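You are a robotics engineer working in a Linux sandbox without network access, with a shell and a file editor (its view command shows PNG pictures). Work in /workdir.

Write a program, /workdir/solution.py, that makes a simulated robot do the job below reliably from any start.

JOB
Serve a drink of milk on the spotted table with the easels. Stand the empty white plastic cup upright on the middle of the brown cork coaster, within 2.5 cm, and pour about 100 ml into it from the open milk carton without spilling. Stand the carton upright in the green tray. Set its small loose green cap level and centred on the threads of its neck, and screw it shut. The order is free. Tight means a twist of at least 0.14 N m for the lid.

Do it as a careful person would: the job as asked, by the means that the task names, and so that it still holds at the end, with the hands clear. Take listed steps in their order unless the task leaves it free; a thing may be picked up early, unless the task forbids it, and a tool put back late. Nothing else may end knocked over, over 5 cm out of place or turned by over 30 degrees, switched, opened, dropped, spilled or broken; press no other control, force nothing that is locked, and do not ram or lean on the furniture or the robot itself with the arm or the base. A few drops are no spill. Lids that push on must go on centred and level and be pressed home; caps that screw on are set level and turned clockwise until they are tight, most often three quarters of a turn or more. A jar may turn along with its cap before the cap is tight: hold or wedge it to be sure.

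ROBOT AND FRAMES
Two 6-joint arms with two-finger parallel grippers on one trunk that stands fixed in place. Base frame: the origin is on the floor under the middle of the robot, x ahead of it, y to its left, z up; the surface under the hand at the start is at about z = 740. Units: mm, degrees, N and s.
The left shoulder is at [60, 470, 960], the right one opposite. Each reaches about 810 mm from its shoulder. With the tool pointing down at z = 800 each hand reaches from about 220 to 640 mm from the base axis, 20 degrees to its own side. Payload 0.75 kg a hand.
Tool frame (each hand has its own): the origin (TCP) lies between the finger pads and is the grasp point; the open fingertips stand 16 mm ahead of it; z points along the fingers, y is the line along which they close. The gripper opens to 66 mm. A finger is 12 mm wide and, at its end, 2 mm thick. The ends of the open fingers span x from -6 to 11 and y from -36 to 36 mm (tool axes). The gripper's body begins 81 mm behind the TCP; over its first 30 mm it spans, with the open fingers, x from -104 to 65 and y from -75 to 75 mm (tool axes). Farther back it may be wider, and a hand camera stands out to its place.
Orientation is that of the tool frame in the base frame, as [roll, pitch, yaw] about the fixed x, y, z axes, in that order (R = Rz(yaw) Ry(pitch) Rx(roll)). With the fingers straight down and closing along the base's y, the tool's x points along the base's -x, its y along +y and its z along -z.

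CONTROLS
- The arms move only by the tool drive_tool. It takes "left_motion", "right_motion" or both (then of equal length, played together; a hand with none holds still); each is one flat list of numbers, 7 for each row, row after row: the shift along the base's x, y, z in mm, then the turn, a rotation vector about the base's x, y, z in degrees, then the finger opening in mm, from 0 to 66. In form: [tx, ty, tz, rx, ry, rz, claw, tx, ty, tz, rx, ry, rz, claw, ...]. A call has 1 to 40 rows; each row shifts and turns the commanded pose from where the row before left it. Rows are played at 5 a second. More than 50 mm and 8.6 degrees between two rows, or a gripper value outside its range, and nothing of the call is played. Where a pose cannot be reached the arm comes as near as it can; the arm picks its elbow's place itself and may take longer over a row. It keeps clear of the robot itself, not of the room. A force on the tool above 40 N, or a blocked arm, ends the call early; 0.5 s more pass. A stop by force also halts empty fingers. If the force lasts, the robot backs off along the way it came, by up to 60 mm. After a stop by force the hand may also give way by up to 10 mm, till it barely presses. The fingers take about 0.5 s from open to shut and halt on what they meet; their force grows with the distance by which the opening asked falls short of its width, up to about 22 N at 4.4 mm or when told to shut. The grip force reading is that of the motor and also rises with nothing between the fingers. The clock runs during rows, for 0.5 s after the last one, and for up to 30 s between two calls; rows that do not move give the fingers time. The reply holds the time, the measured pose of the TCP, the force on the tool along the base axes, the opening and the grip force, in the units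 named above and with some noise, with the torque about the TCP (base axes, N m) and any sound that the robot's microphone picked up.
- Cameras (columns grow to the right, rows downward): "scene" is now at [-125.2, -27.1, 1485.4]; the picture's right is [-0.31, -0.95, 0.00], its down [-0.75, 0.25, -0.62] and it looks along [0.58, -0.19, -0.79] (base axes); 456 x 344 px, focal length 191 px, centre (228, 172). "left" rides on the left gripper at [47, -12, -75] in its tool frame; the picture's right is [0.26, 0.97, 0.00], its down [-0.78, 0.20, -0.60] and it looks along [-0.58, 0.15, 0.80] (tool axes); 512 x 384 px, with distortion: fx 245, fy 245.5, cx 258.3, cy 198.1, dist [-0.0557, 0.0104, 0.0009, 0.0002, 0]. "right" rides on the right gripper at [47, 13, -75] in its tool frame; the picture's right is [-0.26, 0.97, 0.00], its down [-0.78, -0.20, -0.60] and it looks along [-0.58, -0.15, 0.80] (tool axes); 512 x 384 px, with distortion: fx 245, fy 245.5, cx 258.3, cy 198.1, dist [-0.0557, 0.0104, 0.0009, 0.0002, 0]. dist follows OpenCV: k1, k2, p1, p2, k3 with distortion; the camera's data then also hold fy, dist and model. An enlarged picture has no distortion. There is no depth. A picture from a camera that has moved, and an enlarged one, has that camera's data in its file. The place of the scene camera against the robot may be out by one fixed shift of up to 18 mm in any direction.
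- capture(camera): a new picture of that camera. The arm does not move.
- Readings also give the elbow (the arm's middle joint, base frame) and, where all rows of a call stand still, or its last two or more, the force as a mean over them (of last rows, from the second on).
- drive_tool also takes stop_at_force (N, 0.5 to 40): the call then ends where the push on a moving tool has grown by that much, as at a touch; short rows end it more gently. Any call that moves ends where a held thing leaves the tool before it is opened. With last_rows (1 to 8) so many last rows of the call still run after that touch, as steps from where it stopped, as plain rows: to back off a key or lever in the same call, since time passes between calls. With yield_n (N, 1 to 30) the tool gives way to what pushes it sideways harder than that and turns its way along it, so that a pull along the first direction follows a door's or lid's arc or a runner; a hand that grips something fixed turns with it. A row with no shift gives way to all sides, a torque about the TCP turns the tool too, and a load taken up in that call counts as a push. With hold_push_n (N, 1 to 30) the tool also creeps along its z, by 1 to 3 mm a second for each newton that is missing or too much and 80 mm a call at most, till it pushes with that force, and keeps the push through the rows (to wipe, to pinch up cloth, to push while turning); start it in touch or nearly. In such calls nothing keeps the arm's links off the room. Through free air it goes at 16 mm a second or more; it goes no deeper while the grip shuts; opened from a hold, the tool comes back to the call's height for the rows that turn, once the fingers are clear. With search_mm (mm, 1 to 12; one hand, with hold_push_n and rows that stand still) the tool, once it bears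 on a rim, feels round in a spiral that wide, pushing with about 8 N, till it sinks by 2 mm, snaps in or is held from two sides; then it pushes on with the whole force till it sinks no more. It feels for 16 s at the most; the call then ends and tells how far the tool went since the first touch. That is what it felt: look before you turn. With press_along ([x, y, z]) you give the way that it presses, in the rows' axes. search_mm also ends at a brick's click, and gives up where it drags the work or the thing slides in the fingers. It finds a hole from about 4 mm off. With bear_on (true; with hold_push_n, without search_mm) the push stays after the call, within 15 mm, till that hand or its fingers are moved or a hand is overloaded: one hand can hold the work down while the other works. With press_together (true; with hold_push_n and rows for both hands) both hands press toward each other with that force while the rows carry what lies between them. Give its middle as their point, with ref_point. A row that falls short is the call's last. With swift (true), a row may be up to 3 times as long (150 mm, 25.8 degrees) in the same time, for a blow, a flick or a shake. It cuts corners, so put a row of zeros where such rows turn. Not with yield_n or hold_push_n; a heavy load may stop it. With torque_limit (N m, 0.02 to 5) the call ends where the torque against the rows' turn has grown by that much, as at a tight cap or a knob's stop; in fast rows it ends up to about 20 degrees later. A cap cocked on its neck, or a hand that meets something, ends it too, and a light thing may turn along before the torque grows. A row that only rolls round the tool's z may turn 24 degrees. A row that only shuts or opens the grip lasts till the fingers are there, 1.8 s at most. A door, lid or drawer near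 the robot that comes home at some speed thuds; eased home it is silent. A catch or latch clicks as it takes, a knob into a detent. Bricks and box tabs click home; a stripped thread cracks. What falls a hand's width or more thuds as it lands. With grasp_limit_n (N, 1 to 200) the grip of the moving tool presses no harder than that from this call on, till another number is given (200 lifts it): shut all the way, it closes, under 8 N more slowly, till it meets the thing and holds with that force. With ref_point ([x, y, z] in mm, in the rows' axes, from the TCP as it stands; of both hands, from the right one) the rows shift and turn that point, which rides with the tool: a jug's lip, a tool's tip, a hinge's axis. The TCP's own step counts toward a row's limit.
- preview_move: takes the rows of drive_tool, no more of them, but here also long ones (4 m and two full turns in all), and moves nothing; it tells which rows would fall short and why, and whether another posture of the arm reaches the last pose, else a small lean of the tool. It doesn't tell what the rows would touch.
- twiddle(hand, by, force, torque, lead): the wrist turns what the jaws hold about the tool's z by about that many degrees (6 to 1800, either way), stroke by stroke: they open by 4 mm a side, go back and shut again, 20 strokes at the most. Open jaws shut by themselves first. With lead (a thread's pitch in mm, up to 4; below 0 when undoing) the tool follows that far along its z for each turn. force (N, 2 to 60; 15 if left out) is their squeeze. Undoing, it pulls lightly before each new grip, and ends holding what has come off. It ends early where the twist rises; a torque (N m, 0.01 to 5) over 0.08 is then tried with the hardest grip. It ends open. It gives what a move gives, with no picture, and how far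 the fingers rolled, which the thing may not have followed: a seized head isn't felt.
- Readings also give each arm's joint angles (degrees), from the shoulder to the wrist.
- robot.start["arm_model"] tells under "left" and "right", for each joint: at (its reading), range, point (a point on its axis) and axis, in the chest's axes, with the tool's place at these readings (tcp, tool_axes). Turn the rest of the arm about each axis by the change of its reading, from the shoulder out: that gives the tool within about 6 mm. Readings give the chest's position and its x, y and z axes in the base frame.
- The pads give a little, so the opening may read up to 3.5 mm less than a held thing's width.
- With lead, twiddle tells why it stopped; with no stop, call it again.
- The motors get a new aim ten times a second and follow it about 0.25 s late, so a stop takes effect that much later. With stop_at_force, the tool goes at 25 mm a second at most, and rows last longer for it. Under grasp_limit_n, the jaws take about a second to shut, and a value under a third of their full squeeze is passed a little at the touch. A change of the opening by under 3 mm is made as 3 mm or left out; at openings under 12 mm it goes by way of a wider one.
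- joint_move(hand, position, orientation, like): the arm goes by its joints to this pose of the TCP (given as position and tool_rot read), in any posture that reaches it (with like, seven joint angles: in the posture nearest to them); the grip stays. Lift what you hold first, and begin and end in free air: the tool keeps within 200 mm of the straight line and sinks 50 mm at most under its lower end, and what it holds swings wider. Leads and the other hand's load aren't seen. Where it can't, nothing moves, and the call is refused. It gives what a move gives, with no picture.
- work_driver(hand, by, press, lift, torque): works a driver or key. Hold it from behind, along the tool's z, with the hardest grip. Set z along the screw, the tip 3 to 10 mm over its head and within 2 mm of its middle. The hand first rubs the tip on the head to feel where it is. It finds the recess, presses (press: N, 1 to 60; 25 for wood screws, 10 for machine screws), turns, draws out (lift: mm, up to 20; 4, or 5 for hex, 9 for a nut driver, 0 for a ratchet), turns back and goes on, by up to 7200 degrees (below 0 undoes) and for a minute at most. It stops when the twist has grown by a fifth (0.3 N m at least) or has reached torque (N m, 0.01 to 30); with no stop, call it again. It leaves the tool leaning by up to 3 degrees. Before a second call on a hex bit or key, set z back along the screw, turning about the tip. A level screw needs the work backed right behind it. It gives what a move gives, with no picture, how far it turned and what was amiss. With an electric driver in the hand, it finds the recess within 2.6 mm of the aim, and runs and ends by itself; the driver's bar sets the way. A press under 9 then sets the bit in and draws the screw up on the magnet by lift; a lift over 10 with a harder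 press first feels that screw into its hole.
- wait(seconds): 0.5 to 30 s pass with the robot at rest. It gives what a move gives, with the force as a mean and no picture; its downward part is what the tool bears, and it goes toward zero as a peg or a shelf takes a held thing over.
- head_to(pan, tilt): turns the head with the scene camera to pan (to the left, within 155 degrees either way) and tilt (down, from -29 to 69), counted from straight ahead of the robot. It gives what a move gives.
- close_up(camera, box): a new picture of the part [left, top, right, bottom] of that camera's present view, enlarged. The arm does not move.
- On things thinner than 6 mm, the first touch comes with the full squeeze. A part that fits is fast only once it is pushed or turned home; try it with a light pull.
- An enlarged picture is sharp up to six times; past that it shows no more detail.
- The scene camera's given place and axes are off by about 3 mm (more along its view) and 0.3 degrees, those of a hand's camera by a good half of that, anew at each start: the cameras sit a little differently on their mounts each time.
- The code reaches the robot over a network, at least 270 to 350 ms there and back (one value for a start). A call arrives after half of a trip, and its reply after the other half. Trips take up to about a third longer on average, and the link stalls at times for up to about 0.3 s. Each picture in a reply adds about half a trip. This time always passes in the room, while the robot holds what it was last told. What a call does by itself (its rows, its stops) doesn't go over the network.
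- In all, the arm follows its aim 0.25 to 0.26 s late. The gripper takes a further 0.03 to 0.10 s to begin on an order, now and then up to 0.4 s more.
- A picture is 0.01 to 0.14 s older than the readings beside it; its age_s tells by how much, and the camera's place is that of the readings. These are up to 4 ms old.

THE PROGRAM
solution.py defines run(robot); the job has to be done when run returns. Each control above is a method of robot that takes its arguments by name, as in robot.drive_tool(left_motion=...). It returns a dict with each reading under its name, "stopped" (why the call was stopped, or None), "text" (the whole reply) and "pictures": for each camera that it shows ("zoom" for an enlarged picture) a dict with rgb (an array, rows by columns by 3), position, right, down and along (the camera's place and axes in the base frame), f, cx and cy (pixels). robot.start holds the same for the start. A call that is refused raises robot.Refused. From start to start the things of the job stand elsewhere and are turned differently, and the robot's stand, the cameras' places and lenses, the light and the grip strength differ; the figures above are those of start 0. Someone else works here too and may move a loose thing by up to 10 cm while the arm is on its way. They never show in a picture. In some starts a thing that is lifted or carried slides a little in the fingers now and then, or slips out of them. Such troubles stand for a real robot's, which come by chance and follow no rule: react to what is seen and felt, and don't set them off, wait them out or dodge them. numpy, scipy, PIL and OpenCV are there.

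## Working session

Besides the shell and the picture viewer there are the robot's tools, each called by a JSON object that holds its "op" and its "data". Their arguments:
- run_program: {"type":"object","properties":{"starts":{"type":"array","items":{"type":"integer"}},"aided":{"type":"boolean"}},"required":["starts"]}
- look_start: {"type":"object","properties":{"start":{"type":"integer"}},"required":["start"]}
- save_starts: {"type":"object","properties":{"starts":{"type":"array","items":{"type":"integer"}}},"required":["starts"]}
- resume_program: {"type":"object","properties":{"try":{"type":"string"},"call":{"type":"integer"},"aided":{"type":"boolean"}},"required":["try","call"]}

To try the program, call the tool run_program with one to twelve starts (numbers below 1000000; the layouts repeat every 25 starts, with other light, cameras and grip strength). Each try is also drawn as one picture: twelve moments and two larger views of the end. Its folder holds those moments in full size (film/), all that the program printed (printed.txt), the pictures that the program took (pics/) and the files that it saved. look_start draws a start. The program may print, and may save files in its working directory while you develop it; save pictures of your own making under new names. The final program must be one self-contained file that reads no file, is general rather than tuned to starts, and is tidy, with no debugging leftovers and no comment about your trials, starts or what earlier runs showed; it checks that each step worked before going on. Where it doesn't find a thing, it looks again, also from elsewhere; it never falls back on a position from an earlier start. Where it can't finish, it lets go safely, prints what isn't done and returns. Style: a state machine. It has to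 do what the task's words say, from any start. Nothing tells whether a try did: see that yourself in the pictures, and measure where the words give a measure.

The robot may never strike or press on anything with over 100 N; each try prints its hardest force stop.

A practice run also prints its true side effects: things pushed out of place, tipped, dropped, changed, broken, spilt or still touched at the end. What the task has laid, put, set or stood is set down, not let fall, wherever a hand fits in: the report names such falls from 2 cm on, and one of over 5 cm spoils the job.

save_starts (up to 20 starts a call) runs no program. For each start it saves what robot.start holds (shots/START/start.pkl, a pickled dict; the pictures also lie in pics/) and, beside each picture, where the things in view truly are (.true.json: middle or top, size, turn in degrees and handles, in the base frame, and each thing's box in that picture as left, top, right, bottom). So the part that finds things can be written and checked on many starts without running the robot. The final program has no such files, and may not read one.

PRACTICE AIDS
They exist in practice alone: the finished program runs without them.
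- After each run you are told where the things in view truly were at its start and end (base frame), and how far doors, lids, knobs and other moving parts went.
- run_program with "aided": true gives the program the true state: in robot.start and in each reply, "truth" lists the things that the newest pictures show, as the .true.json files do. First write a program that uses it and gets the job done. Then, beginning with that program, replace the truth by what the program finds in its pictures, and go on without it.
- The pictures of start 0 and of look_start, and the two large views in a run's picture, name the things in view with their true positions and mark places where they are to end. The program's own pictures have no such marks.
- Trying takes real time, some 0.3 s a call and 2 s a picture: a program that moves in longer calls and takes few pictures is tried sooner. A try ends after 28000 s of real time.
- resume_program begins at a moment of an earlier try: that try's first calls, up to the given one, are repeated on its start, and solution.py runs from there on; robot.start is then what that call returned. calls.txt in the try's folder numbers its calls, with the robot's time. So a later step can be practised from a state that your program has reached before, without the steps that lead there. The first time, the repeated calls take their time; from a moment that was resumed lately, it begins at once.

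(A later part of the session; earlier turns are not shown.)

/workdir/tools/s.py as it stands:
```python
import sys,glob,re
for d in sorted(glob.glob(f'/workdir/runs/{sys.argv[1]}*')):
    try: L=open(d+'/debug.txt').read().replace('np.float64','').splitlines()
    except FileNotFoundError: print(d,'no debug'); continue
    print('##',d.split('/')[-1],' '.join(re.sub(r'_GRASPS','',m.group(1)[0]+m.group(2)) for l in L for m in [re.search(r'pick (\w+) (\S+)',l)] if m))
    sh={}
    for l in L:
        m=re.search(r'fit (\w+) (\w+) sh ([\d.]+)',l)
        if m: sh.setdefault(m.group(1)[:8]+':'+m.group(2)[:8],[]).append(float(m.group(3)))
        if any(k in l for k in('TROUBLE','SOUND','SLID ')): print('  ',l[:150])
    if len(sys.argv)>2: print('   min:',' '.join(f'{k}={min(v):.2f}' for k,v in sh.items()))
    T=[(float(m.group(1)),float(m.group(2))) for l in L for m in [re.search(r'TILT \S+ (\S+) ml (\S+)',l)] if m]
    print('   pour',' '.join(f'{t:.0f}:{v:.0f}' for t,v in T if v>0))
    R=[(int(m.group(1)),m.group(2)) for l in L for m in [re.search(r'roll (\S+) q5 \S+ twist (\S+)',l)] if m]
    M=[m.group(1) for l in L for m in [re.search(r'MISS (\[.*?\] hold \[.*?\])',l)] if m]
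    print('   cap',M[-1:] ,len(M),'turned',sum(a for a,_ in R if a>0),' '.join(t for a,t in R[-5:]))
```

{"op": "run_program", "data": {"starts": [13,14,24,22,21,19,18,17], "aided": true}}

```text
start 13: the program ran to its end; ended at 528 s after 293 calls; force stops 0; side effects: none; picture: runs/041_start13/film.png
truly, at the start (base frame, mm): plastic cup middle [573.0, -285.0, 782.0], turned 32.0 degrees; cork coaster back middle [316.0, -196.0, 742.0], turned 25.0 degrees; long life milk carton middle [487.0, -122.0, 842.0], turned 107.0 degrees; finished tray top [340.0, 40.0, 744.0], turned -90.0 degrees; finished work tray middle [340.0, 40.0, 752.0], turned -90.0 degrees; lid middle [300.0, 170.0, 745.0], turned 180.0 degrees; near table easel board middle [573.0, 178.0, 909.0], turned to 56.2 degrees (shut 20.0, open 80.0); flower painting middle [540.0, 228.0, 885.0], turned -90.0 degrees; blank canvas middle [553.0, -582.0, 952.0], turned -90.0 degrees; far table easel board middle [543.0, -572.0, 909.0], turned to 56.2 degrees (shut 20.0, open 80.0); coloured pencil middle [278.0, -349.0, 744.0], turned -160.0 degrees; pencil sketch middle [405.0, -225.0, 740.0], its own corners [[396.0, -44.0, 740.0], [231.0, -173.0, 740.0], [414.0, -407.0, 741.0], [579.0, -278.0, 740.0]], 100% lying open
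truly, at the end (base frame, mm): plastic cup middle [309.0, -206.0, 786.0], turned 55.0 degrees; cork coaster back middle [313.0, -199.0, 742.0], turned 27.0 degrees; long life milk carton middle [311.0, 43.0, 845.0], turned 59.0 degrees; blank canvas middle [553.0, -582.0, 952.0], turned -90.0 degrees; far table easel board middle [543.0, -572.0, 909.0], turned to 56.2 degrees (shut 20.0, open 80.0); pencil sketch middle [365.0, -685.0, 740.0], its own corners [[465.0, -585.0, 740.0], [255.0, -596.0, 740.0], [265.0, -785.0, 740.0], [474.0, -775.0, 740.0]], 100% lying open; coloured pencil middle [278.0, -349.0, 744.0], turned -160.0 degrees; lid middle [311.0, 43.0, 945.0], turned -131.0 degrees; flower painting middle [540.0, 228.0, 885.0], turned -90.0 degrees; near table easel board middle [573.0, 178.0, 909.0], turned to 56.2 degrees (shut 20.0, open 80.0)
truly, parts that move: near table easel board turns from 20 (shut) to 80 (open) degrees: 56.2 at the start, 56.2 to 56.2 on the way, 56.2 at the end; far table easel board turns from 20 (shut) to 80 (open) degrees: 56.2 at the start, 56.2 to 56.2 on the way, 56.2 at the end; far table easel stay turns from -45 (shut) to 60 (open) degrees: 0.2 at the start, 0.2 to 0.2 on the way, 0.2 at the end; near table easel stay turns from -45 (shut) to 60 (open) degrees: 0.2 at the start, 0.2 to 0.2 on the way, 0.2 at the end
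pour h190 s90 m22
Done: 94 ml served, carton shut and in the tray.
calls 293 t 525.0 cpu 58

start 14: the program ran to its end; ended at 302 s after 191 calls; force stops 0; side effects: water cup is still touched; picture: runs/041_start14/film.png
truly, at the start (base frame, mm): plastic cup middle [369.0, -89.0, 782.0], turned 136.0 degrees; cork coaster back middle [310.0, -220.0, 742.0], turned 180.0 degrees; long life milk carton middle [246.0, -93.0, 842.0], turned 107.0 degrees; finished tray top [290.0, 90.0, 744.0], turned -90.0 degrees; finished work tray middle [290.0, 90.0, 752.0], turned -90.0 degrees; near table easel board middle [523.0, 228.0, 909.0], turned to 56.2 degrees (shut 20.0, open 80.0); flower painting middle [490.0, 278.0, 885.0], turned -90.0 degrees; lid middle [250.0, 220.0, 745.0], turned 180.0 degrees; blank canvas middle [503.0, -532.0, 952.0], turned -90.0 degrees; pencil sketch middle [355.0, -175.0, 740.0], its own corners [[346.0, 6.0, 740.0], [181.0, -123.0, 741.0], [364.0, -357.0, 741.0], [529.0, -228.0, 740.0]], 100% lying open; far table easel board middle [493.0, -522.0, 909.0], turned to 56.2 degrees (shut 20.0, open 80.0); coloured pencil middle [228.0, -299.0, 744.0], turned -160.0 degrees
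truly, at the end (base frame, mm): plastic cup middle [365.0, -94.0, 784.0], turned 142.0 degrees; cork coaster back middle [313.0, -224.0, 742.0], turned 176.0 degrees; long life milk carton middle [300.0, 75.0, 845.0], turned 75.0 degrees; finished tray top [290.0, 90.0, 744.0], turned -90.0 degrees; pencil sketch middle [355.0, -175.0, 740.0], its own corners [[345.0, 6.0, 740.0], [180.0, -123.0, 740.0], [364.0, -357.0, 741.0], [529.0, -227.0, 740.0]], 100% lying open; finished work tray middle [290.0, 90.0, 752.0], turned -90.0 degrees; coloured pencil middle [229.0, -300.0, 744.0], turned -161.0 degrees; flower painting middle [490.0, 278.0, 885.0], turned -90.0 degrees; lid middle [250.0, 220.0, 745.0], turned 180.0 degrees; near table easel board middle [523.0, 228.0, 909.0], turned to 56.2 degrees (shut 20.0, open 80.0); near table easel middle [602.0, 228.0, 760.0], turned 180.0 degrees
truly, parts that move: near table easel board turns from 20 (shut) to 80 (open) degrees: 56.2 at the start, 56.2 to 56.2 on the way, 56.2 at the end; far table easel board turns from 20 (shut) to 80 (open) degrees: 56.2 at the start, 56.2 to 56.2 on the way, 56.2 at the end; far table easel stay turns from -45 (shut) to 60 (open) degrees: 0.2 at the start, 0.2 to 0.2 on the way, 0.2 at the end; near table easel stay turns from -45 (shut) to 60 (open) degrees: 0.2 at the start, 0.2 to 0.2 on the way, 0.2 at the end
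set_cup: the cup finds nothing to stand on
set_cup: the cup finds nothing to stand on
set_cup: the cup finds nothing to stand on
set_cup: the cup finds nothing to stand on
set_cup: the cup finds nothing to stand on
set_cup: the cup finds nothing to stand on
set_cup: the cup finds nothing to stand on
set_cup: the cup finds nothing to stand on
the right hand could not be freed: the cup finds nothing to stand on
Not done: the cup is not on the coaster; the cup holds only 0 ml; the cap is not screwed on
calls 191 t 301.3 cpu 30

start 24: the program ran to its end; ended at 581 s after 280 calls; force stops 0; side effects: water cup tipped; picture: runs/041_start24/film.png
truly, at the start (base frame, mm): plastic cup middle [469.0, -243.0, 782.0], turned -14.0 degrees; cork coaster back middle [320.0, -200.0, 742.0], turned 178.0 degrees; long life milk carton middle [349.0, -96.0, 842.0], turned -73.0 degrees; finished tray top [290.0, 90.0, 744.0], turned -90.0 degrees; finished work tray middle [290.0, 90.0, 752.0], turned -90.0 degrees; near table easel board middle [523.0, 228.0, 909.0], turned to 56.2 degrees (shut 20.0, open 80.0); flower painting middle [490.0, 278.0, 885.0], turned -90.0 degrees; lid middle [250.0, 220.0, 745.0], turned 180.0 degrees; pencil sketch middle [355.0, -175.0, 740.0], its own corners [[346.0, 6.0, 740.0], [181.0, -123.0, 740.0], [364.0, -357.0, 741.0], [529.0, -227.0, 740.0]], 100% lying open; coloured pencil middle [228.0, -299.0, 744.0], turned -160.0 degrees; blank canvas middle [503.0, -532.0, 952.0], turned -90.0 degrees; far table easel board middle [493.0, -522.0, 909.0], turned to 56.2 degrees (shut 20.0, open 80.0)
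truly, at the end (base frame, mm): plastic cup middle [287.0, -176.0, 772.0], turned -171.0 degrees; cork coaster back middle [316.0, -212.0, 742.0], turned 176.0 degrees; long life milk carton middle [318.0, 66.0, 845.0], turned -105.0 degrees; finished tray top [290.0, 89.0, 744.0], turned -90.0 degrees; blank canvas middle [503.0, -532.0, 952.0], turned -90.0 degrees; far table easel board middle [493.0, -522.0, 909.0], turned to 56.2 degrees (shut 20.0, open 80.0); flower painting middle [490.0, 278.0, 885.0], turned -90.0 degrees; pencil sketch middle [315.0, -635.0, 740.0], its own corners [[415.0, -535.0, 740.0], [205.0, -546.0, 740.0], [215.0, -735.0, 740.0], [425.0, -725.0, 740.0]], 100% lying open; near table easel board middle [523.0, 228.0, 909.0], turned to 56.2 degrees (shut 20.0, open 80.0); lid middle [250.0, 220.0, 745.0], turned 180.0 degrees; coloured pencil middle [228.0, -299.0, 744.0], turned -160.0 degrees
truly, parts that move: near table easel board turns from 20 (shut) to 80 (open) degrees: 56.2 at the start, 56.2 to 56.2 on the way, 56.2 at the end; far table easel board turns from 20 (shut) to 80 (open) degrees: 56.2 at the start, 56.2 to 56.2 on the way, 56.2 at the end; far table easel stay turns from -45 (shut) to 60 (open) degrees: 0.2 at the start, 0.2 to 0.2 on the way, 0.2 at the end; near table easel stay turns from -45 (shut) to 60 (open) degrees: 0.2 at the start, 0.2 to 0.2 on the way, 0.2 at the end
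take_cup: the cup is not in front of the hand
take_cup: the cup is not between the fingers
take_cup: the cup is not in front of the hand
take_cup: no way to move the cup
take_cup: the cup is not in front of the hand
take_cup: the cup is not in front of the hand
survey: the cup can't be found
take_cup: the cup is not in front of the hand
Not done: the cup is not on the coaster; the cup holds only 0 ml; the cap is not screwed on
calls 280 t 579.5 cpu 108

start 22: the program ran to its end; ended at 478 s after 283 calls; force stops 0; side effects: none; picture: runs/041_start22/film.png
truly, at the start (base frame, mm): plastic cup middle [525.0, -258.0, 782.0], turned -86.0 degrees; cork coaster back middle [419.0, -217.0, 742.0], turned -13.0 degrees; long life milk carton middle [266.0, -157.0, 842.0], turned 117.0 degrees; finished tray top [340.0, 40.0, 744.0], turned -90.0 degrees; finished work tray middle [340.0, 40.0, 752.0], turned -90.0 degrees; lid middle [300.0, 170.0, 745.0], turned 180.0 degrees; near table easel board middle [573.0, 178.0, 909.0], turned to 56.2 degrees (shut 20.0, open 80.0); flower painting middle [540.0, 228.0, 885.0], turned -90.0 degrees; pencil sketch middle [405.0, -225.0, 740.0], its own corners [[396.0, -44.0, 740.0], [231.0, -173.0, 740.0], [414.0, -407.0, 741.0], [579.0, -278.0, 740.0]], 100% lying open; coloured pencil middle [278.0, -349.0, 744.0], turned -160.0 degrees; blank canvas middle [553.0, -582.0, 952.0], turned -90.0 degrees; far table easel board middle [543.0, -572.0, 909.0], turned to 56.2 degrees (shut 20.0, open 80.0)
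truly, at the end (base frame, mm): plastic cup middle [423.0, -217.0, 786.0], turned -96.0 degrees; cork coaster back middle [420.0, -217.0, 742.0], turned -13.0 degrees; long life milk carton middle [325.0, 42.0, 845.0], turned 75.0 degrees; blank canvas middle [553.0, -582.0, 952.0], turned -90.0 degrees; far table easel board middle [543.0, -572.0, 909.0], turned to 56.2 degrees (shut 20.0, open 80.0); pencil sketch middle [365.0, -685.0, 740.0], its own corners [[465.0, -585.0, 740.0], [255.0, -596.0, 740.0], [265.0, -785.0, 740.0], [474.0, -775.0, 740.0]], 100% lying open; coloured pencil middle [278.0, -349.0, 744.0], turned -160.0 degrees; lid middle [325.0, 42.0, 945.0], turned -132.0 degrees; flower painting middle [540.0, 228.0, 885.0], turned -90.0 degrees; near table easel board middle [573.0, 178.0, 909.0], turned to 56.2 degrees (shut 20.0, open 80.0)
truly, parts that move: near table easel board turns from 20 (shut) to 80 (open) degrees: 56.2 at the start, 56.2 to 56.2 on the way, 56.2 at the end; far table easel board turns from 20 (shut) to 80 (open) degrees: 56.2 at the start, 56.2 to 56.2 on the way, 56.2 at the end; far table easel stay turns from -45 (shut) to 60 (open) degrees: 0.2 at the start, 0.2 to 0.2 on the way, 0.2 at the end; near table easel stay turns from -45 (shut) to 60 (open) degrees: 0.2 at the start, 0.2 to 0.2 on the way, 0.2 at the end
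pour h80 s75 m14
Done: 103 ml served, carton shut and in the tray.
calls 283 t 475.1 cpu 48

start 21: the program ran to its end; ended at 482 s after 282 calls; force stops 0; side effects: none; picture: runs/041_start21/film.png
truly, at the start (base frame, mm): plastic cup middle [523.0, -204.0, 782.0], turned 112.0 degrees; cork coaster back middle [299.0, -258.0, 742.0], turned -88.0 degrees; long life milk carton middle [310.0, -151.0, 842.0], turned 9.0 degrees; finished tray top [340.0, 40.0, 744.0], turned -90.0 degrees; finished work tray middle [340.0, 40.0, 752.0], turned -90.0 degrees; lid middle [300.0, 170.0, 745.0], turned 180.0 degrees; near table easel board middle [573.0, 178.0, 909.0], turned to 56.2 degrees (shut 20.0, open 80.0); flower painting middle [540.0, 228.0, 885.0], turned -90.0 degrees; coloured pencil middle [278.0, -349.0, 744.0], turned -160.0 degrees; pencil sketch middle [405.0, -225.0, 740.0], its own corners [[396.0, -44.0, 740.0], [231.0, -173.0, 741.0], [414.0, -407.0, 741.0], [579.0, -278.0, 740.0]], 100% lying open; blank canvas middle [553.0, -582.0, 952.0], turned -90.0 degrees; far table easel board middle [543.0, -572.0, 909.0], turned to 56.2 degrees (shut 20.0, open 80.0)
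truly, at the end (base frame, mm): plastic cup middle [296.0, -262.0, 786.0], turned 92.0 degrees; cork coaster back middle [297.0, -260.0, 742.0], turned -84.0 degrees; long life milk carton middle [306.0, 42.0, 845.0], turned 59.0 degrees; blank canvas middle [553.0, -582.0, 952.0], turned -90.0 degrees; far table easel board middle [543.0, -572.0, 909.0], turned to 56.2 degrees (shut 20.0, open 80.0); pencil sketch middle [365.0, -685.0, 740.0], its own corners [[465.0, -585.0, 740.0], [255.0, -596.0, 740.0], [265.0, -785.0, 740.0], [474.0, -775.0, 740.0]], 100% lying open; lid middle [306.0, 42.0, 945.0], turned -131.0 degrees; coloured pencil middle [278.0, -349.0, 744.0], turned -160.0 degrees; flower painting middle [540.0, 228.0, 885.0], turned -90.0 degrees; near table easel board middle [573.0, 178.0, 909.0], turned to 56.2 degrees (shut 20.0, open 80.0)
truly, parts that move: near table easel board turns from 20 (shut) to 80 (open) degrees: 56.2 at the start, 56.2 to 56.2 on the way, 56.2 at the end; far table easel board turns from 20 (shut) to 80 (open) degrees: 56.2 at the start, 56.2 to 56.2 on the way, 56.2 at the end; far table easel stay turns from -45 (shut) to 60 (open) degrees: 0.2 at the start, 0.2 to 0.2 on the way, 0.2 at the end; near table easel stay turns from -45 (shut) to 60 (open) degrees: 0.2 at the start, 0.2 to 0.2 on the way, 0.2 at the end
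set_cup: the cup finds nothing to stand on
pour h190 s75 m25
Done: 89 ml served, carton shut and in the tray.
calls 282 t 479.6 cpu 48

start 19: the program ran to its end; ended at 498 s after 265 calls; force stops 0; side effects: none; picture: runs/041_start19/film.png
truly, at the start (base frame, mm): plastic cup middle [569.0, -134.0, 782.0], turned -41.0 degrees; cork coaster back middle [395.0, -209.0, 742.0], turned 91.0 degrees; long life milk carton middle [342.0, -70.0, 842.0], turned 100.0 degrees; finished tray top [390.0, 90.0, 744.0], turned -90.0 degrees; finished work tray middle [390.0, 90.0, 752.0], turned -90.0 degrees; coloured pencil middle [328.0, -299.0, 744.0], turned -160.0 degrees; pencil sketch middle [455.0, -175.0, 740.0], its own corners [[446.0, 7.0, 740.0], [281.0, -123.0, 741.0], [464.0, -357.0, 741.0], [629.0, -227.0, 740.0]], 100% lying open; lid middle [350.0, 220.0, 745.0], turned -180.0 degrees; near table easel board middle [623.0, 228.0, 909.0], turned to 56.2 degrees (shut 20.0, open 80.0); flower painting middle [589.0, 278.0, 885.0], turned -90.0 degrees
truly, at the end (base frame, mm): plastic cup middle [396.0, -210.0, 786.0], turned -45.0 degrees; cork coaster back middle [395.0, -211.0, 742.0], turned 91.0 degrees; long life milk carton middle [374.0, 101.0, 845.0], turned 31.0 degrees; lid middle [374.0, 101.0, 945.0], turned 168.0 degrees; blank canvas middle [603.0, -532.0, 952.0], turned -90.0 degrees; pencil sketch middle [415.0, -635.0, 740.0], its own corners [[515.0, -535.0, 740.0], [305.0, -546.0, 740.0], [315.0, -735.0, 740.0], [525.0, -724.0, 740.0]], 100% lying open; far table easel board middle [593.0, -522.0, 909.0], turned to 56.2 degrees (shut 20.0, open 80.0); flower painting middle [589.0, 278.0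, 885.0], turned -90.0 degrees; coloured pencil middle [328.0, -299.0, 744.0], turned -160.0 degrees
truly, parts that move: near table easel board turns from 20 (shut) to 80 (open) degrees: 56.2 at the start, 56.2 to 56.2 on the way, 56.2 at the end; far table easel board turns from 20 (shut) to 80 (open) degrees: 56.2 at the start, 56.2 to 56.2 on the way, 56.2 at the end; far table easel stay turns from -45 (shut) to 60 (open) degrees: 0.2 at the start, 0.2 to 0.2 on the way, 0.2 at the end; near table easel stay turns from -45 (shut) to 60 (open) degrees: 0.2 at the start, 0.2 to 0.2 on the way, 0.2 at the end
pour h100 s75 m13
Done: 99 ml served, carton shut and in the tray.
calls 265 t 494.8 cpu 70

start 18: the program ran to its end; ended at 466 s after 274 calls; force stops 0; side effects: none; picture: runs/041_start18/film.png
truly, at the start (base frame, mm): plastic cup middle [518.0, -189.0, 782.0], turned -75.0 degrees; cork coaster back middle [297.0, -186.0, 742.0], turned -34.0 degrees; long life milk carton middle [435.0, -70.0, 842.0], turned 18.0 degrees; finished tray top [340.0, 90.0, 744.0], turned -90.0 degrees; finished work tray middle [340.0, 90.0, 752.0], turned -90.0 degrees; lid middle [300.0, 220.0, 745.0], turned -180.0 degrees; pencil sketch middle [405.0, -175.0, 740.0], its own corners [[396.0, 7.0, 740.0], [231.0, -123.0, 740.0], [414.0, -357.0, 741.0], [579.0, -227.0, 740.0]], 100% lying open; coloured pencil middle [278.0, -299.0, 744.0], turned -160.0 degrees; near table easel board middle [573.0, 228.0, 909.0], turned to 56.2 degrees (shut 20.0, open 80.0); flower painting middle [539.0, 278.0, 885.0], turned -90.0 degrees; blank canvas middle [554.0, -532.0, 952.0], turned -90.0 degrees
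truly, at the end (base frame, mm): plastic cup middle [297.0, -181.0, 786.0], turned -29.0 degrees; cork coaster back middle [299.0, -186.0, 742.0], turned -36.0 degrees; long life milk carton middle [315.0, 94.0, 845.0], turned 59.0 degrees; blank canvas middle [554.0, -532.0, 952.0], turned -90.0 degrees; far table easel board middle [543.0, -522.0, 909.0], turned to 56.2 degrees (shut 20.0, open 80.0); lid middle [315.0, 94.0, 945.0], turned -131.0 degrees; pencil sketch middle [365.0, -635.0, 740.0], its own corners [[465.0, -535.0, 740.0], [255.0, -546.0, 740.0], [265.0, -735.0, 740.0], [475.0, -724.0, 740.0]], 100% lying open; flower painting middle [539.0, 278.0, 885.0], turned -90.0 degrees; near table easel board middle [573.0, 228.0, 909.0], turned to 56.2 degrees (shut 20.0, open 80.0); coloured pencil middle [278.0, -299.0, 744.0], turned -160.0 degrees
truly, parts that move: near table easel board turns from 20 (shut) to 80 (open) degrees: 56.2 at the start, 56.2 to 56.2 on the way, 56.2 at the end; far table easel board turns from 20 (shut) to 80 (open) degrees: 56.2 at the start, 56.2 to 56.2 on the way, 56.2 at the end; far table easel stay turns from -45 (shut) to 60 (open) degrees: 0.2 at the start, 0.2 to 0.2 on the way, 0.2 at the end; near table easel stay turns from -45 (shut) to 60 (open) degrees: 0.2 at the start, 0.2 to 0.2 on the way, 0.2 at the end
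pour h180 s90 m18
Done: 91 ml served, carton shut and in the tray.
calls 274 t 463.9 cpu 47

start 17: the program ran to its end; ended at 574 s after 299 calls; force stops 0; side effects: none; picture: runs/041_start17/film.png
truly, at the start (base frame, mm): plastic cup middle [513.0, -115.0, 782.0], turned -111.0 degrees; cork coaster back middle [352.0, -135.0, 742.0], turned 42.0 degrees; long life milk carton middle [405.0, -24.0, 842.0], turned 11.0 degrees; finished tray top [340.0, 140.0, 744.0], turned -90.0 degrees; finished work tray middle [340.0, 140.0, 752.0], turned -90.0 degrees; near table easel board middle [573.0, 278.0, 909.0], turned to 56.2 degrees (shut 20.0, open 80.0); flower painting middle [539.0, 328.0, 885.0], turned -90.0 degrees; lid middle [300.0, 270.0, 745.0], turned -180.0 degrees; coloured pencil middle [278.0, -249.0, 744.0], turned -160.0 degrees; pencil sketch middle [405.0, -125.0, 740.0], its own corners [[396.0, 57.0, 740.0], [231.0, -73.0, 740.0], [414.0, -307.0, 741.0], [579.0, -177.0, 740.0]], 100% lying open; blank canvas middle [554.0, -482.0, 952.0], turned -90.0 degrees; far table easel board middle [543.0, -472.0, 909.0], turned to 56.2 degrees (shut 20.0, open 80.0)
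truly, at the end (base frame, mm): plastic cup middle [351.0, -137.0, 786.0], turned -126.0 degrees; cork coaster back middle [353.0, -133.0, 742.0], turned 42.0 degrees; long life milk carton middle [309.0, 135.0, 845.0], turned 103.0 degrees; lid middle [309.0, 135.0, 945.0], turned -144.0 degrees; blank canvas middle [553.0, -482.0, 952.0], turned -90.0 degrees; far table easel board middle [543.0, -472.0, 909.0], turned to 56.2 degrees (shut 20.0, open 80.0); pencil sketch middle [365.0, -585.0, 740.0], its own corners [[465.0, -485.0, 740.0], [255.0, -496.0, 740.0], [265.0, -685.0, 740.0], [475.0, -674.0, 740.0]], 100% lying open; flower painting middle [539.0, 328.0, 885.0], turned -90.0 degrees; near table easel board middle [573.0, 278.0, 909.0], turned to 56.2 degrees (shut 20.0, open 80.0); finished work tray middle [340.0, 140.0, 752.0], turned -90.0 degrees
truly, parts that move: near table easel board turns from 20 (shut) to 80 (open) degrees: 56.2 at the start, 56.2 to 56.2 on the way, 56.2 at the end; far table easel board turns from 20 (shut) to 80 (open) degrees: 56.2 at the start, 56.2 to 56.2 on the way, 56.2 at the end; near table easel stay turns from -45 (shut) to 60 (open) degrees: 0.2 at the start, 0.2 to 0.2 on the way, 0.2 at the end
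pour h100 s75 m13
Done: 106 ml served, carton shut and in the tray.
calls 299 t 571.7 cpu 279
```

```bash
cd /workdir; cat /tmp/pl8.txt | cut -c1-260; python tools/s.py 041 | cut -c1-220 | uniq | head -90
```

```text
0  [cup (11, 'rR1 y-23 m16 q2=58') serve (14, 'rS1 y52 m14 q2=134')] stage 18 rT1 y52 m25 q2=99  -> [  0. -15.   4.] [cup (18, 'rR4 y-123 m25 q2=69') serve (18, 'rS0 y90 m25 q2=105')] pour h180 s90 m22+7.5 c18  stand (20, array([-36., -15.]), 105, 100) 2s 18s
2  [cup (18, 'rR0 y170 m25 q2=98') serve None] stage 20 rT5 y-14 m20 q2=85  -> [-36. -15.   4.] [cup (18, 'rR0 y170 m25 q2=98') serve (21, 'rS1 y75 m21 q2=107')] pour h190 s90 m22+7.5 c23  stand (11, array([-36.,   0.]), 105, 88) 5s 23s
5  [cup (18, 'rR4 y-11 m25 q2=98') serve None] stage 17 rT0 y-176 m25 q2=82  -> [-18. -15.   4.] [cup (18, 'rR4 y-51 m25 q2=97') serve (17, 'rS0 y105 m21 q2=106')] pour h180 s75 m25+5.4 c17  stand None 90s 131s
6  [cup (22, 'rR4 y-69 m25 q2=103') serve None] stage 16 rT1 y117 m25 q2=111  -> [-18. -15.   4.] [cup (18, 'rR4 y-69 m25 q2=103') serve (16, 'rS0 y75 m23 q2=114')] pour h80 s75 m20+5.4 c16  stand (16, array([-18., -15.]), 75, 114) 3s 39s
14  [cup (18, 'rR0 y176 m25 q2=91') serve None] stage 15 rT5 y107 m20 q2=118  -> [ 18. -15.   4.] [cup (18, 'rR4 y-44 m25 q2=99') serve (15, 'rS1 y75 m21 q2=106')] pour h100 s75 m15+5.4 c18  stand None 37s 58s
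22  [cup (15, 'rR4 y-86 m25 q2=89') serve (11, 'rS2 y117 m11 q2=126')] stage 16 rT1 y117 m25 q2=115  -> [-18. -15.   4.] [cup (18, 'rR4 y-86 m25 q2=89') serve (16, 'rS0 y75 m23 q2=114')] pour h80 s75 m16+5.4 c19  stand (17, array([-36.,   0.]), 90, 108) 2s 16s
24  [cup (13, 'rR5 y-74 m13 q2=103') serve None] stage 11 rT0 y107 m25 q2=92  -> [  75. -145.    0.] [cup (18, 'rR3 y-34 m25 q2=83') serve (11, 'rS2 y105 m11 q2=102')] pour h220 s60 m23+3.9 c21  stand None 21s 87s
11  [cup (18, 'rR4 y-28 m25 q2=75') serve None] stage 17 rT0 y-172 m25 q2=95  -> [-36. -15.   4.] [cup (18, 'rR4 y-28 m25 q2=75') serve (18, 'rS0 y75 m25 q2=110')] pour h90 s75 m25+5.4 c18  stand (14, array([-36.,   0.]), 75, 107) 10s 27s
21  [cup (20, 'rR4 y-48 m25 q2=90') serve None] stage 17 rT0 y-171 m25 q2=89  -> [-18. -15.   4.] [cup (18, 'rR4 y-28 m25 q2=91') serve (17, 'rS0 y105 m25 q2=97')] pour h190 s75 m21+5.4 c17  stand (17, array([-18., -15.]), 105, 97) 2s 20s
7  [cup (18, 'rR0 y-179 m25 q2=92') serve None] stage 18 rT0 y-144 m25 q2=76  -> [  0. -15.   4.] [cup (18, 'rR4 y-79 m25 q2=103') serve (18, 'rS0 y105 m25 q2=93')] pour h180 s75 m18+5.4 c20  stand (17, array([-18.,   0.]), 105, 94) 2s 16s
13  [cup (14, 'rR5 y-108 m14 q2=72') serve None] stage 15 rT4 y107 m20 q2=69  -> [-36. -15.   4.] [cup (15, 'rR2 y-28 m25 q2=66') serve (21, 'rS1 y75 m21 q2=117')] pour h190 s90 m25+7.5 c23  stand (11, array([-18.,   0.]), 60, 113) 4s 20s
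18  [cup (18, 'rR0 y85 m25 q2=90') serve (11, 'rS2 y18 m11 q2=109')] stage 14 rT5 y18 m20 q2=91  -> [-36. -15.   4.] [cup (18, 'rR0 y85 m25 q2=90') serve (14, 'rS1 y75 m21 q2=107')] pour h180 s90 m14+7.3 c23  stand (11, array([-36.,   0.]), 105, 88) 3s 17s
20  [cup (25, 'rR0 y155 m25 q2=74') serve (2, 'rS2 y-40 m11 q2=75')] stage 2 rT1 y-40 m25 q2=77  -> [-36. -15.   4.] [cup (18, 'rR0 y95 m25 q2=87') serve (2, 'rS0 y75 m8 q2=117')] stage 2 lT0 y-105 m25 q2=85  -> [-36. -15.   4.] [cup (18, 'rR0 y95 m25 q2=87') 
## 041_start13 rTOP[4] rRIM[2] rRIM[0] rSIDE[1] lCAP[0]
   [125 266]   LOAD carton slide 9.8 SLID tilt 0 [290.3  19.2 937.8] ([298.0, 29.0, 937.0], 75.0, 1)
   [128 274]   LOAD carton slide 12.7 SLID tilt 65 [ 416.6 -193.1  921.4] ([424.0, -183.0, 922.0], 101.0, 66)
   [222 384]   LOAD carton slide 12.7 SLID tilt 65 [ 403.1 -196.3  917.3] ([411.0, -186.0, 918.0], 101.0, 66)
   [225 391]   LOAD carton slide 12.7 SLID tilt 1 [301.4  31.5 955.6] ([308.0, 41.0, 958.0], 60.0, 2)
   pour 95:12 96:34 96:49 96:66 97:81 97:91 83:94 83:94
   cap ['[-0.3  0.1  5.6] hold [ 0.1 -0.  18.7]'] 3 turned 271 -0.04 0.08 0.16 0.26 0.27
## 041_start14 rTOP[1] rRIM[4]
   [65 137] !! TROUBLE the cup finds nothing to stand on
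   [81 158] !! TROUBLE the cup finds nothing to stand on
   [97 178] !! TROUBLE the cup finds nothing to stand on
   [113 198] !! TROUBLE the cup finds nothing to stand on
   [129 219] !! TROUBLE the cup finds nothing to stand on
   [145 239] !! TROUBLE the cup finds nothing to stand on
   [161 259] !! TROUBLE the cup finds nothing to stand on
   [177 279] !! TROUBLE the cup finds nothing to stand on
   [191 301] !! TROUBLE the cup finds nothing to stand on
   pour 
   cap [] 0 turned 0 
## 041_start17 rTOP[4] rRIM[4] rSIDE[1] rSIDE[1] lCAP[0]
   [93 215]   LOAD carton slide 8.4 SLID tilt 1 [373.    7.8 940.5] ([377.0, 7.0, 943.0], 15.0, 1)
   [96 223]   LOAD carton slide 8.4 SLID tilt 65 [ 363.8 -246.4  931.2] ([369.0, -245.0, 933.0], 16.0, 65)
   [199 341]   LOAD carton slide 14.5 SLID tilt 65 [ 363.9 -251.4 1045.3] ([369.0, -250.0, 1046.0], 18.0, 64)
   [203 353]   LOAD carton slide 17.7 SLID tilt 2 [ 299.7  117.9 1065.2] ([307.0, 122.0, 1064.0], 105.0, 4)
   [243 468]   LOAD cap slide 3.4 SLID tilt 1 [294.1 269.5 973.7] ([302.0, 270.0, 973.0], -178.0, 2)
   [245 474]   LOAD cap slide 3.4 SLID tilt 0 [300.4 132.2 976.8] ([309.0, 133.0, 977.0], 141.0, 2)
   pour 95:13 98:34 100:68 101:95 101:106 87:106 87:106
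   cap ['[-0.1  0.1  5.3] hold [ 0.2 -0.  21.3]'] 3 turned 290 -0.05 0.13 0.2 0.32 0.43
## 041_start18 rTOP[1] rRIM[0] rSIDE[1] lCAP[0]
   [202 323]   LOAD carton slide 12.4 SLID tilt 66 [ 393.4 -178.8  915.7] ([396.0, -178.0, 925.0], 90.0, 66)
   pour 97:10 98:28 98:46 99:59 100:72 99:82 100:90 100:95 86:91 86:91
   cap ['[0.1 0.3 4.9] hold [-0.5  1.1 18.4]'] 3 turned 271 0.02 0.05 0.14 0.23 0.28
## 041_start19 rTOP[4] rRIM[4] rSIDE[1] lCAP[0]
   pour 96:37 97:43 97:52 98:82 98:94 84:99 84:99
   cap ['[-0.1  0.   5.3] hold [-0.2  0.1 18. ]'] 3 turned 283 0.1 0.12 0.26 0.16 0.47
## 041_start21 rTOP[1] rRIM[4] rSIDE[1] lCAP[0]
   [64 142] !! TROUBLE the cup finds nothing to stand on
   [109 221]   LOAD carton slide 9.3 SLID tilt 1 [311.6  27.9 878.5] ([305.0, 23.0, 879.0], 76.0, 0)
   [112 228]   LOAD carton slide 9.3 SLID tilt 66 [ 412.5 -239.2  898.5] ([403.0, -241.0, 901.0], 107.0, 65)
   [209 336]   LOAD carton slide 9.3 SLID tilt 66 [ 402.6 -238.1  892.9] ([393.0, -240.0, 895.0], 107.0, 65)
   [212 344]   LOAD carton slide 13.2 SLID tilt 0 [313.5  44.6 886.2] ([305.0, 40.0, 888.0], 59.0, 0)
   pour 95:8 96:29 96:40 97:59 98:75 98:88 97:95 83:89 84:89
   cap ['[-0.2  0.1  5.5] hold [ 0.6  0.1 18.6]'] 3 turned 269 0.07 -0.04 0.09 0.24 0.3
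## 041_start22 rTOP[1] rRIM[4] rSIDE[0] lCAP[0]
   pour 99:62 99:85 85:89 84:88 99:101 100:108 86:102 86:103
   cap ['[-0.2  0.4  5.3] hold [ 0.   0.  17.9]'] 3 turned 271 0.06 0.0 0.14 0.24 0.3
## 041_start24 rTOP[5] rRIM[2] rRIM[0] rRIM[4] rRIM[5] rRIM[1] rRIM[2] rRIM[6]
   [92 214] !! TROUBLE the cup is not in front of the hand
   [122 273] !! TROUBLE the cup is not between the fingers
   [148 322] !! TROUBLE the cup is not in front of the hand
   [169 364] !! TROUBLE no way to move the cup
   [192 405] !! TROUBLE the cup is not in front of the hand
   [218 453] !! TROUBLE the cup is not in front of the hand
   [238 501] !! TROUBLE the cup can't be found
   [261 543] !! TROUBLE the cup is not in front of the hand
   pour 
   cap [] 0 turned 0 
```

```bash
cd /workdir && for s in 14 24 21; do echo "#### $s"; awk '/== take_cup/{f=1} f{print; n++} n>36{exit}' runs/041_start$s/debug.txt | grep -v "jump\|COASTER confirm" | cut -c1-190; done
```

```text
#### 14
[46 95] == take_cup cpu 24
[46 95]   pick right RIM_GRASPS[4] yaw -40 merit 25 [ 54.3  29.3  99.4 -15.1  44.6 -75.1]
[48 104]   sight right True [ 1.7  0.4  0.4  0.8 -0.  -0.3]
[48 104]   in_sight cup 0.94
[49 104]   fit CUP confirm sh 0.85 d [-0.  -0.   0.   0.   0.   1.1] mid [386.  -92.2 781.5] 1 0 true ([369.0, -89.0, 782.0], 136.0, 0)
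[51 108]   sight right True [-0.7  2.7  0.3 -0.1  0.1  0.1]
[51 108]   fit CUP aim sh 0.75 d [-0.5  0.8  0.  -0.   0.   0. ] mid [385.5 -91.4 781.5] -40 0 true ([369.0, -89.0, 782.0], 136.0, 0)
[52 112]   go r [ 356.8 -116.9  843.2] gap [ 0.1  1.4  0.7  0.3 -0.1  0.3] calls 1 open 32.0 F [-5.  -8.3 -2.3]
[53 112]   sight right True [-0.6  1.9  0.4  0.1  0.1 -0. ]
[53 112]   fit CUP aim sh 0.78 d [-0.  0.  0. -0.  0.  0.] mid [385.5 -91.4 781.5] -40 0 true ([369.0, -89.0, 782.0], 136.0, 0)
[54 116]   go r [ 364.3 -116.9  811. ] gap [ 0.3  1.2  0.9  0.3 -0.2  0.3] calls 1 open 32.0 F [-0.6 -1.4 -0.7]
[55 119]   grip r (0, 8) 4.3 8.5 moved [0.2 1.2 1. ]
[55 119] == set_cup cpu 26
[56 119]   carry merit 18  [array([ 364.2, -116.9,  833.1]), array([ 334.5, -182.7,  833.1]), array([ 304.7, -248.5,  833.1])] q [ 54.4  29.4  98.9 -15.   45.1 -75.1] burden 10.0
[57 123]   go r [ 364.2 -116.9  833.1] gap [-0.9 -2.6  0.2 -0.2 -0.  -0.3] calls 1 open 4.3 F [ 6.2 11.  -0.6]
[58 123]   fit CUP g sh 0.70 d [ 0.2 -4.7  0.9 -0.9 -0.4 -0. ] mid [385.1 -90.8 804.3] -39 1 true ([369.0, -88.0, 804.0], 136.0, 1)
[58 123]   LEARN [ 2.1 -3.   1.1] [0.4 0.8 0. ]
[58 123]   LOAD cup slide -1.0  tilt 1 [385.1 -90.8 804.3] ([369.0, -88.0, 804.0], 136.0, 1)
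[59 127]   go r [ 304.7 -248.5  833.1] gap [-0.1  0.5 -0.5 -0.   0.2 -0. ] calls 1 open 3.9 F [ 1.4  1.2 -1.8]
[60 127]   fit CUP g sh 0.76 d [-0.1 -0.5 -0.4 -0.8 -0.  -0. ] mid [ 324.2 -225.   804.8] -40 1 true ([311.0, -223.0, 804.0], 135.0, 2)
[60 127]   LOAD cup slide -1.0  tilt 1 [ 324.4 -225.   805.2] ([311.0, -223.0, 804.0], 135.0, 2)
[60 127]   in_sight coaster 0.67
[62 130]   go r [ 305.1 -244.8  823. ] gap [ 2.1  1.   1.8  0.2 -0.2 -0.1] calls 1 open 3.9 F [-2.3 -3.8 -3. ]
[63 133]   go r [ 303.  -245.8  809.2] gap [-1.5 -2.  -2.6 -0.6  0.6 -0. ] calls 1 open 3.9 F [ 1.1  2.  15. ]
[64 135]   go r [ 303.  -245.8  804.2] gap [-2.  -1.5 -2.1 -0.6  0.6 -0. ] calls 1 open 3.9 F [-2.1 -2.2 11.6]
[65 137]   go r [ 303.  -245.8  799.2] gap [-1.  -2.1 -2.1 -0.4  0.6 -0.3] calls 1 open 3.9 F [-0.6 -1.4 12.4]
[65 137] !! TROUBLE the cup finds nothing to stand on
[65 137] == recover cpu 26
[67 140] == survey cpu 26
[68 140]   fit CARTON confirm sh 0.92 d [ 0.  -0.2  0.   0.  -0.   0.3] mid [316.   72.7 845.8] 76 0 true ([300.0, 75.0, 845.0], 75.0, 0)
[68 140]   in_sight tray 0.82
[69 140]   fit TRAY confirm sh 0.81 d [ 0. -0. -0.  0. -0.  0.] mid [338.7  87.3 752.5] 0 0 true ([290.0, 90.0, 752.0], -90.0, 0)
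[69 140]   in_sight coaster 0.53
[71 140]   fit CAP confirm sh 1.00 d [ 0. -0. -0.  0. -0. -0.] mid [265.9 217.3 745.5] 0 0 true ([250.0, 220.0, 745.0], 180.0, 0)
#### 24
[44 110] == take_cup cpu 51
[44 110]   pick right RIM_GRASPS[2] yaw -39 merit 25 [ 41.6  42.1  79.7 -32.1  65.4 -85.6]
[47 123]   sight right True [ 0.5 -2.9  0.6 -0.3  0.  -0.1]
[48 123]   fit CUP confirm sh 0.95 d [-0.  -0.   0.  -0.  -0.   1.3] mid [ 460.5 -237.3  781.5] 2 0 true ([469.0, -243.0, 782.0], -14.0, 0)
[50 128]   sight right True [ 0.9 -1.8  0.5 -0.  -0.3 -0. ]
[50 128]   fit CUP aim sh 0.65 d [-0.5  0.   0.  -0.   0.  -0. ] mid [ 460.  -237.3  781.5] -39 0 true ([469.0, -243.0, 782.0], -14.0, 0)
[52 133]   go r [ 471.7 -198.5  839.8] gap [-0.5  0.6  1.1 -0.3  0.1  0.2] calls 2 open 32.0 F [ 8.6  7.6 -2.4]
[53 133]   sight right True [ 0.8 -1.4  0.4  0.  -0.3 -0. ]
[53 133]   fit CUP aim sh 0.69 d [-0.1 -0.1  0.  -0.   0.   0. ] mid [ 459.9 -237.4  781.5] -39 0 true ([469.0, -243.0, 782.0], -14.0, 0)
[54 137]   go r [ 480.9 -211.7  811. ] gap [-0.7  0.7  0.7 -0.2  0.1  0.3] calls 1 open 32.0 F [-3.9 -4.4 -2. ]
[55 137]    TRUTH MOVED plastic cup [469.0, -243.0, 782.0] -> [475.0, -246.0, 785.0] -7.0 6
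[55 141]   grip r (0, 8) 5.2 6.8 moved [0.7 0.1 1.1]
[55 141] == set_cup cpu 54
[56 141]   carry merit 14  [array([ 482.3, -212.2,  883.3]), array([ 427.1, -123.4,  883.3]), array([ 333. , -168.9,  883.3])] q [ 41.5  42.1  79.8 -32.3  65.2 -85.4] burden 11.2
[57 147]   go r [ 482.3 -212.2  883.3] gap [-1.7 -1.8  0.9  0.  -0.1 -0. ] calls 1 open 5.2 F [ 4.4  3.8 -1.8]
[58 147]   fit CUP g sh 0.59 d [ 5.1  8.1  3.4  8.6 -1.8 -0. ] mid [ 466.4 -235.4  856.4] -39 9 true ([477.0, -244.0, 856.0], -7.0, 6)
[58 147]   fit CUP g sh 0.50 d [ 8.5  4.5  7.8  5.9 -6.5  0.1] mid [ 466.4 -237.1  854.7] -39 9 true ([477.0, -244.0, 856.0], -7.0, 6)
[58 147]   fit CUP g sh 0.21 d [-0.9  0.5 -3.6  1.1 -2.5  0. ] mid [ 459.9 -237.6  836.8] -39 3 true ([477.0, -244.0, 856.0], -7.0, 6)
[58 147]   fit CUP g sh 0.33 d [-0.3  0.5 -5.2  1.3 -1.9  0. ] mid [ 461.  -237.8  828.2] -39 2 true ([477.0, -244.0, 856.0], -7.0, 6)
[58 147]   fit CUP g sh 0.25 d [-1.  -0.9 -0.7  1.8 -1.3  0. ] mid [ 460.8 -239.6  823.7] -39 2 true ([477.0, -244.0, 856.0], -7.0, 6)
[58 147]   LEARN [3.5 0.5 7.2] [-7.7 -4.   0.1]
[58 147]   LOAD cup slide -6.9  tilt 9 [ 466.4 -235.4  856.4] ([477.0, -244.0, 856.0], -7.0, 6)
[59 152]   go r [ 333.  -168.9  883.3] gap [ 2.   0.7  1.6  0.1 -0.2 -0.1] calls 1 open 5.2 F [ 2.6  4.1 -2.3]
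[60 152]   fit CUP g sh 0.47 d [ 0.1  4.3  1.6  3.8 -0.6  0. ] mid [ 313.  -192.9  856.6] -39 12 true ([324.0, -204.0, 855.0], -7.0, 7)
[60 152]   fit CUP g sh 0.47 d [-0.2  3.6  7.5  4.  -0.5  0. ] mid [ 313.  -193.   856.5] -39 13 true ([324.0, -204.0, 855.0], -7.0, 7)
[60 152]   fit CUP g sh 0.34 d [ 2.1 -4.9  5.5  1.2  1.   0.2] mid [ 316.6 -198.4  848. ] -39 10 true ([324.0, -204.0, 855.0], -7.0, 7)
[60 152]   fit CUP g sh 0.36 d [ 0.  -1.4  6.1  3.8  0.3  0.2] mid [ 314.3 -195.7  841.3] -38 12 true ([324.0, -204.0, 855.0], -7.0, 7)
[60 152]   fit CUP g sh 0.30 d [-2.7 -4.5 -1.5 -1.9 -2.7 -0.5] mid [ 309.6 -193.4  825.4] -39 8 true ([324.0, -204.0, 855.0], -7.0, 7)
[60 152]   LEARN [-0.7 -0.   2.8] [-3.3 -1.9 -0. ]
[60 152]   LOAD cup slide -9.7  tilt 12 [ 313.  -192.9  856.6] ([324.0, -204.0, 855.0], -7.0, 7)
[60 152]   in_sight coaster 0.84
[62 158]   go r [ 330.5 -167.6  814.3] gap [ 0.6  0.3 -0.6  0.   0.2  0. ] calls 1 open 5.2 F [ -5.4 -10.3  -0.6]
[63 160]   go r [ 329.9 -167.9  800.4] gap [-2.3 -1.7 -6.3 -0.3  0.5 -0.5] calls 1 open 6.0 F [-0.5  0.2 11.6]
[64 162]   relax [ 0.2  0.1  0.2 -0.   0.1  0.1]
[64 162]   set [2.9 1.5 1.2] ([325.0, -208.0, 791.0], -5.0, 24)
#### 21
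[44 96] == take_cup cpu 27
[44 96]   pick right RIM_GRASPS[4] yaw -42 merit 25 [ 30.9  35.3  88.   -9.9  46.3 -99.8]
[47 108]   sight right True [ 0.5  0.6  1.2  0.3 -0.  -0.3]
[48 108]   fit CUP confirm sh 0.86 d [-0.2 -0.  -0.  -0.   0.   1.4] mid [ 531.4 -199.2  781.5] -1 0 true ([523.0, -204.0, 782.0], 112.0, 1)
[50 112]   sight right True [-0.9  0.1  0.  -0.  -0.  -0.1]
[50 112]   fit CUP aim sh 0.58 d [-0.6  0.9  0.   0.   0.   0. ] mid [ 531.  -198.2  781.5] -42 0 true ([523.0, -204.0, 782.0], 112.0, 1)
[51 115]   go r [ 501.2 -222.5  843.2] gap [-1.1  1.9 -0.8  0.1  0.1  0.1] calls 1 open 31.9 F [ 1.2 -1.  -2.2]
[52 115]   sight right True [-1.2  0.4 -0.3 -0.1 -0.  -0. ]
[52 115]   fit CUP aim sh 0.68 d [-0.9 -0.3  0.   0.   0.  -0. ] mid [ 530.2 -198.5  781.5] -42 0 true ([523.0, -204.0, 782.0], 112.0, 1)
[53 119]   go r [ 507.8 -223.1  811. ] gap [-1.3 -0.3 -0.   0.1  0.2  0.2] calls 1 open 31.9 F [ 9.8  5.5 -0.5]
[54 119]    TRUTH MOVED plastic cup [523.0, -204.0, 782.0] -> [525.0, -208.0, 785.0] 105.0 7
[54 123]   grip r (0, 8) 3.5 7.5 moved [-1.8 -0.3 -1.5]
[54 123] == set_cup cpu 29
[55 123]   carry merit 18  [array([ 507.3, -223.1,  831.5]), array([ 395.2, -250.5,  831.5]), array([ 283.1, -277.8,  831.5])] q [ 31.2  35.1  88.5  -9.9  46.  -99.2] burden 11.0
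[56 126]   go r [ 507.3 -223.1  831.5] gap [ 1.3  0.9  2.9  0.1 -0.3  0.2] calls 1 open 3.5 F [11.9  7.1 -1.3]
[57 126]   fit CUP g sh 0.74 d [ 6.1 -1.7  3.6  3.1 -4.  -0. ] mid [ 531.  -202.8  803.6] -43 5 true ([523.0, -209.0, 804.0], 104.0, 6)
[57 126]   LEARN [ 4.6 -2.9  0.7] [-5.   0.9  0. ]
[57 126]   LOAD cup slide -2.2  tilt 5 [ 531.  -202.8  803.6] ([523.0, -209.0, 804.0], 104.0, 6)
[58 131]   go r [ 283.1 -277.8  831.5] gap [ 1.   0.3 -1.2 -0.3  0.1 -0.1] calls 1 open 3.5 F [-0.9  0.5 -2.2]
[59 131]   fit CUP g sh 0.82 d [ 0.6 -0.2  0.8  0.4 -1.5 -0.1] mid [ 306.4 -257.3  808.7] -42 7 true ([299.0, -264.0, 808.0], 105.0, 7)
[59 131]   LEARN [-0.4 -1.3 -0. ] [-1.3  0.8  0. ]
[59 131]   LOAD cup slide -2.1  tilt 7 [ 306.4 -257.3  808.7] ([299.0, -264.0, 808.0], 105.0, 7)
[59 131]   in_sight coaster 0.64
[61 136]   go r [ 282.8 -271.9  821.9] gap [ 0.5  0.9  2.   0.3 -0.2  0.3] calls 1 open 3.5 F [ 3.8  1.9 -3. ]
[62 138]   go r [ 282.4 -272.8  808.1] gap [-0.3 -0.5 -1.6 -0.2  0.2 -0.2] calls 1 open 3.8 F [-2.1 -0.8 14.5]
[63 140]   go r [ 282.4 -272.8  803.1] gap [ 0.  -0.  -0.6 -0.   0.  -0.2] calls 1 open 3.8 F [ 2.3  4.5 11.5]
[64 142]   go r [ 282.4 -272.8  798.1] gap [-1.2 -0.4 -2.  -0.2  0.2 -0. ] calls 1 open 3.8 F [ 1.6  2.1 14.9]
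[64 142] !! TROUBLE the cup finds nothing to stand on
[64 142] == recover cpu 29
[66 145] == survey cpu 29
[67 145]   fit CARTON confirm sh 0.84 d [ 0.1 -0.2  0.   0.   0.   0.2] mid [314.9  29.  845.8] 76 0 true ([308.0, 23.0, 845.0], 75.0, 0)
[67 145]   in_sight tray 0.83
[68 145]   fit TRAY confirm sh 0.84 d [ 0.2 -0.  -0.  -0.   0.  -0. ] mid [349.3  45.2 752.5] 0 0 true ([340.0, 40.0, 752.0], -90.0, 0)
[68 145]   in_sight coaster 0.68
```

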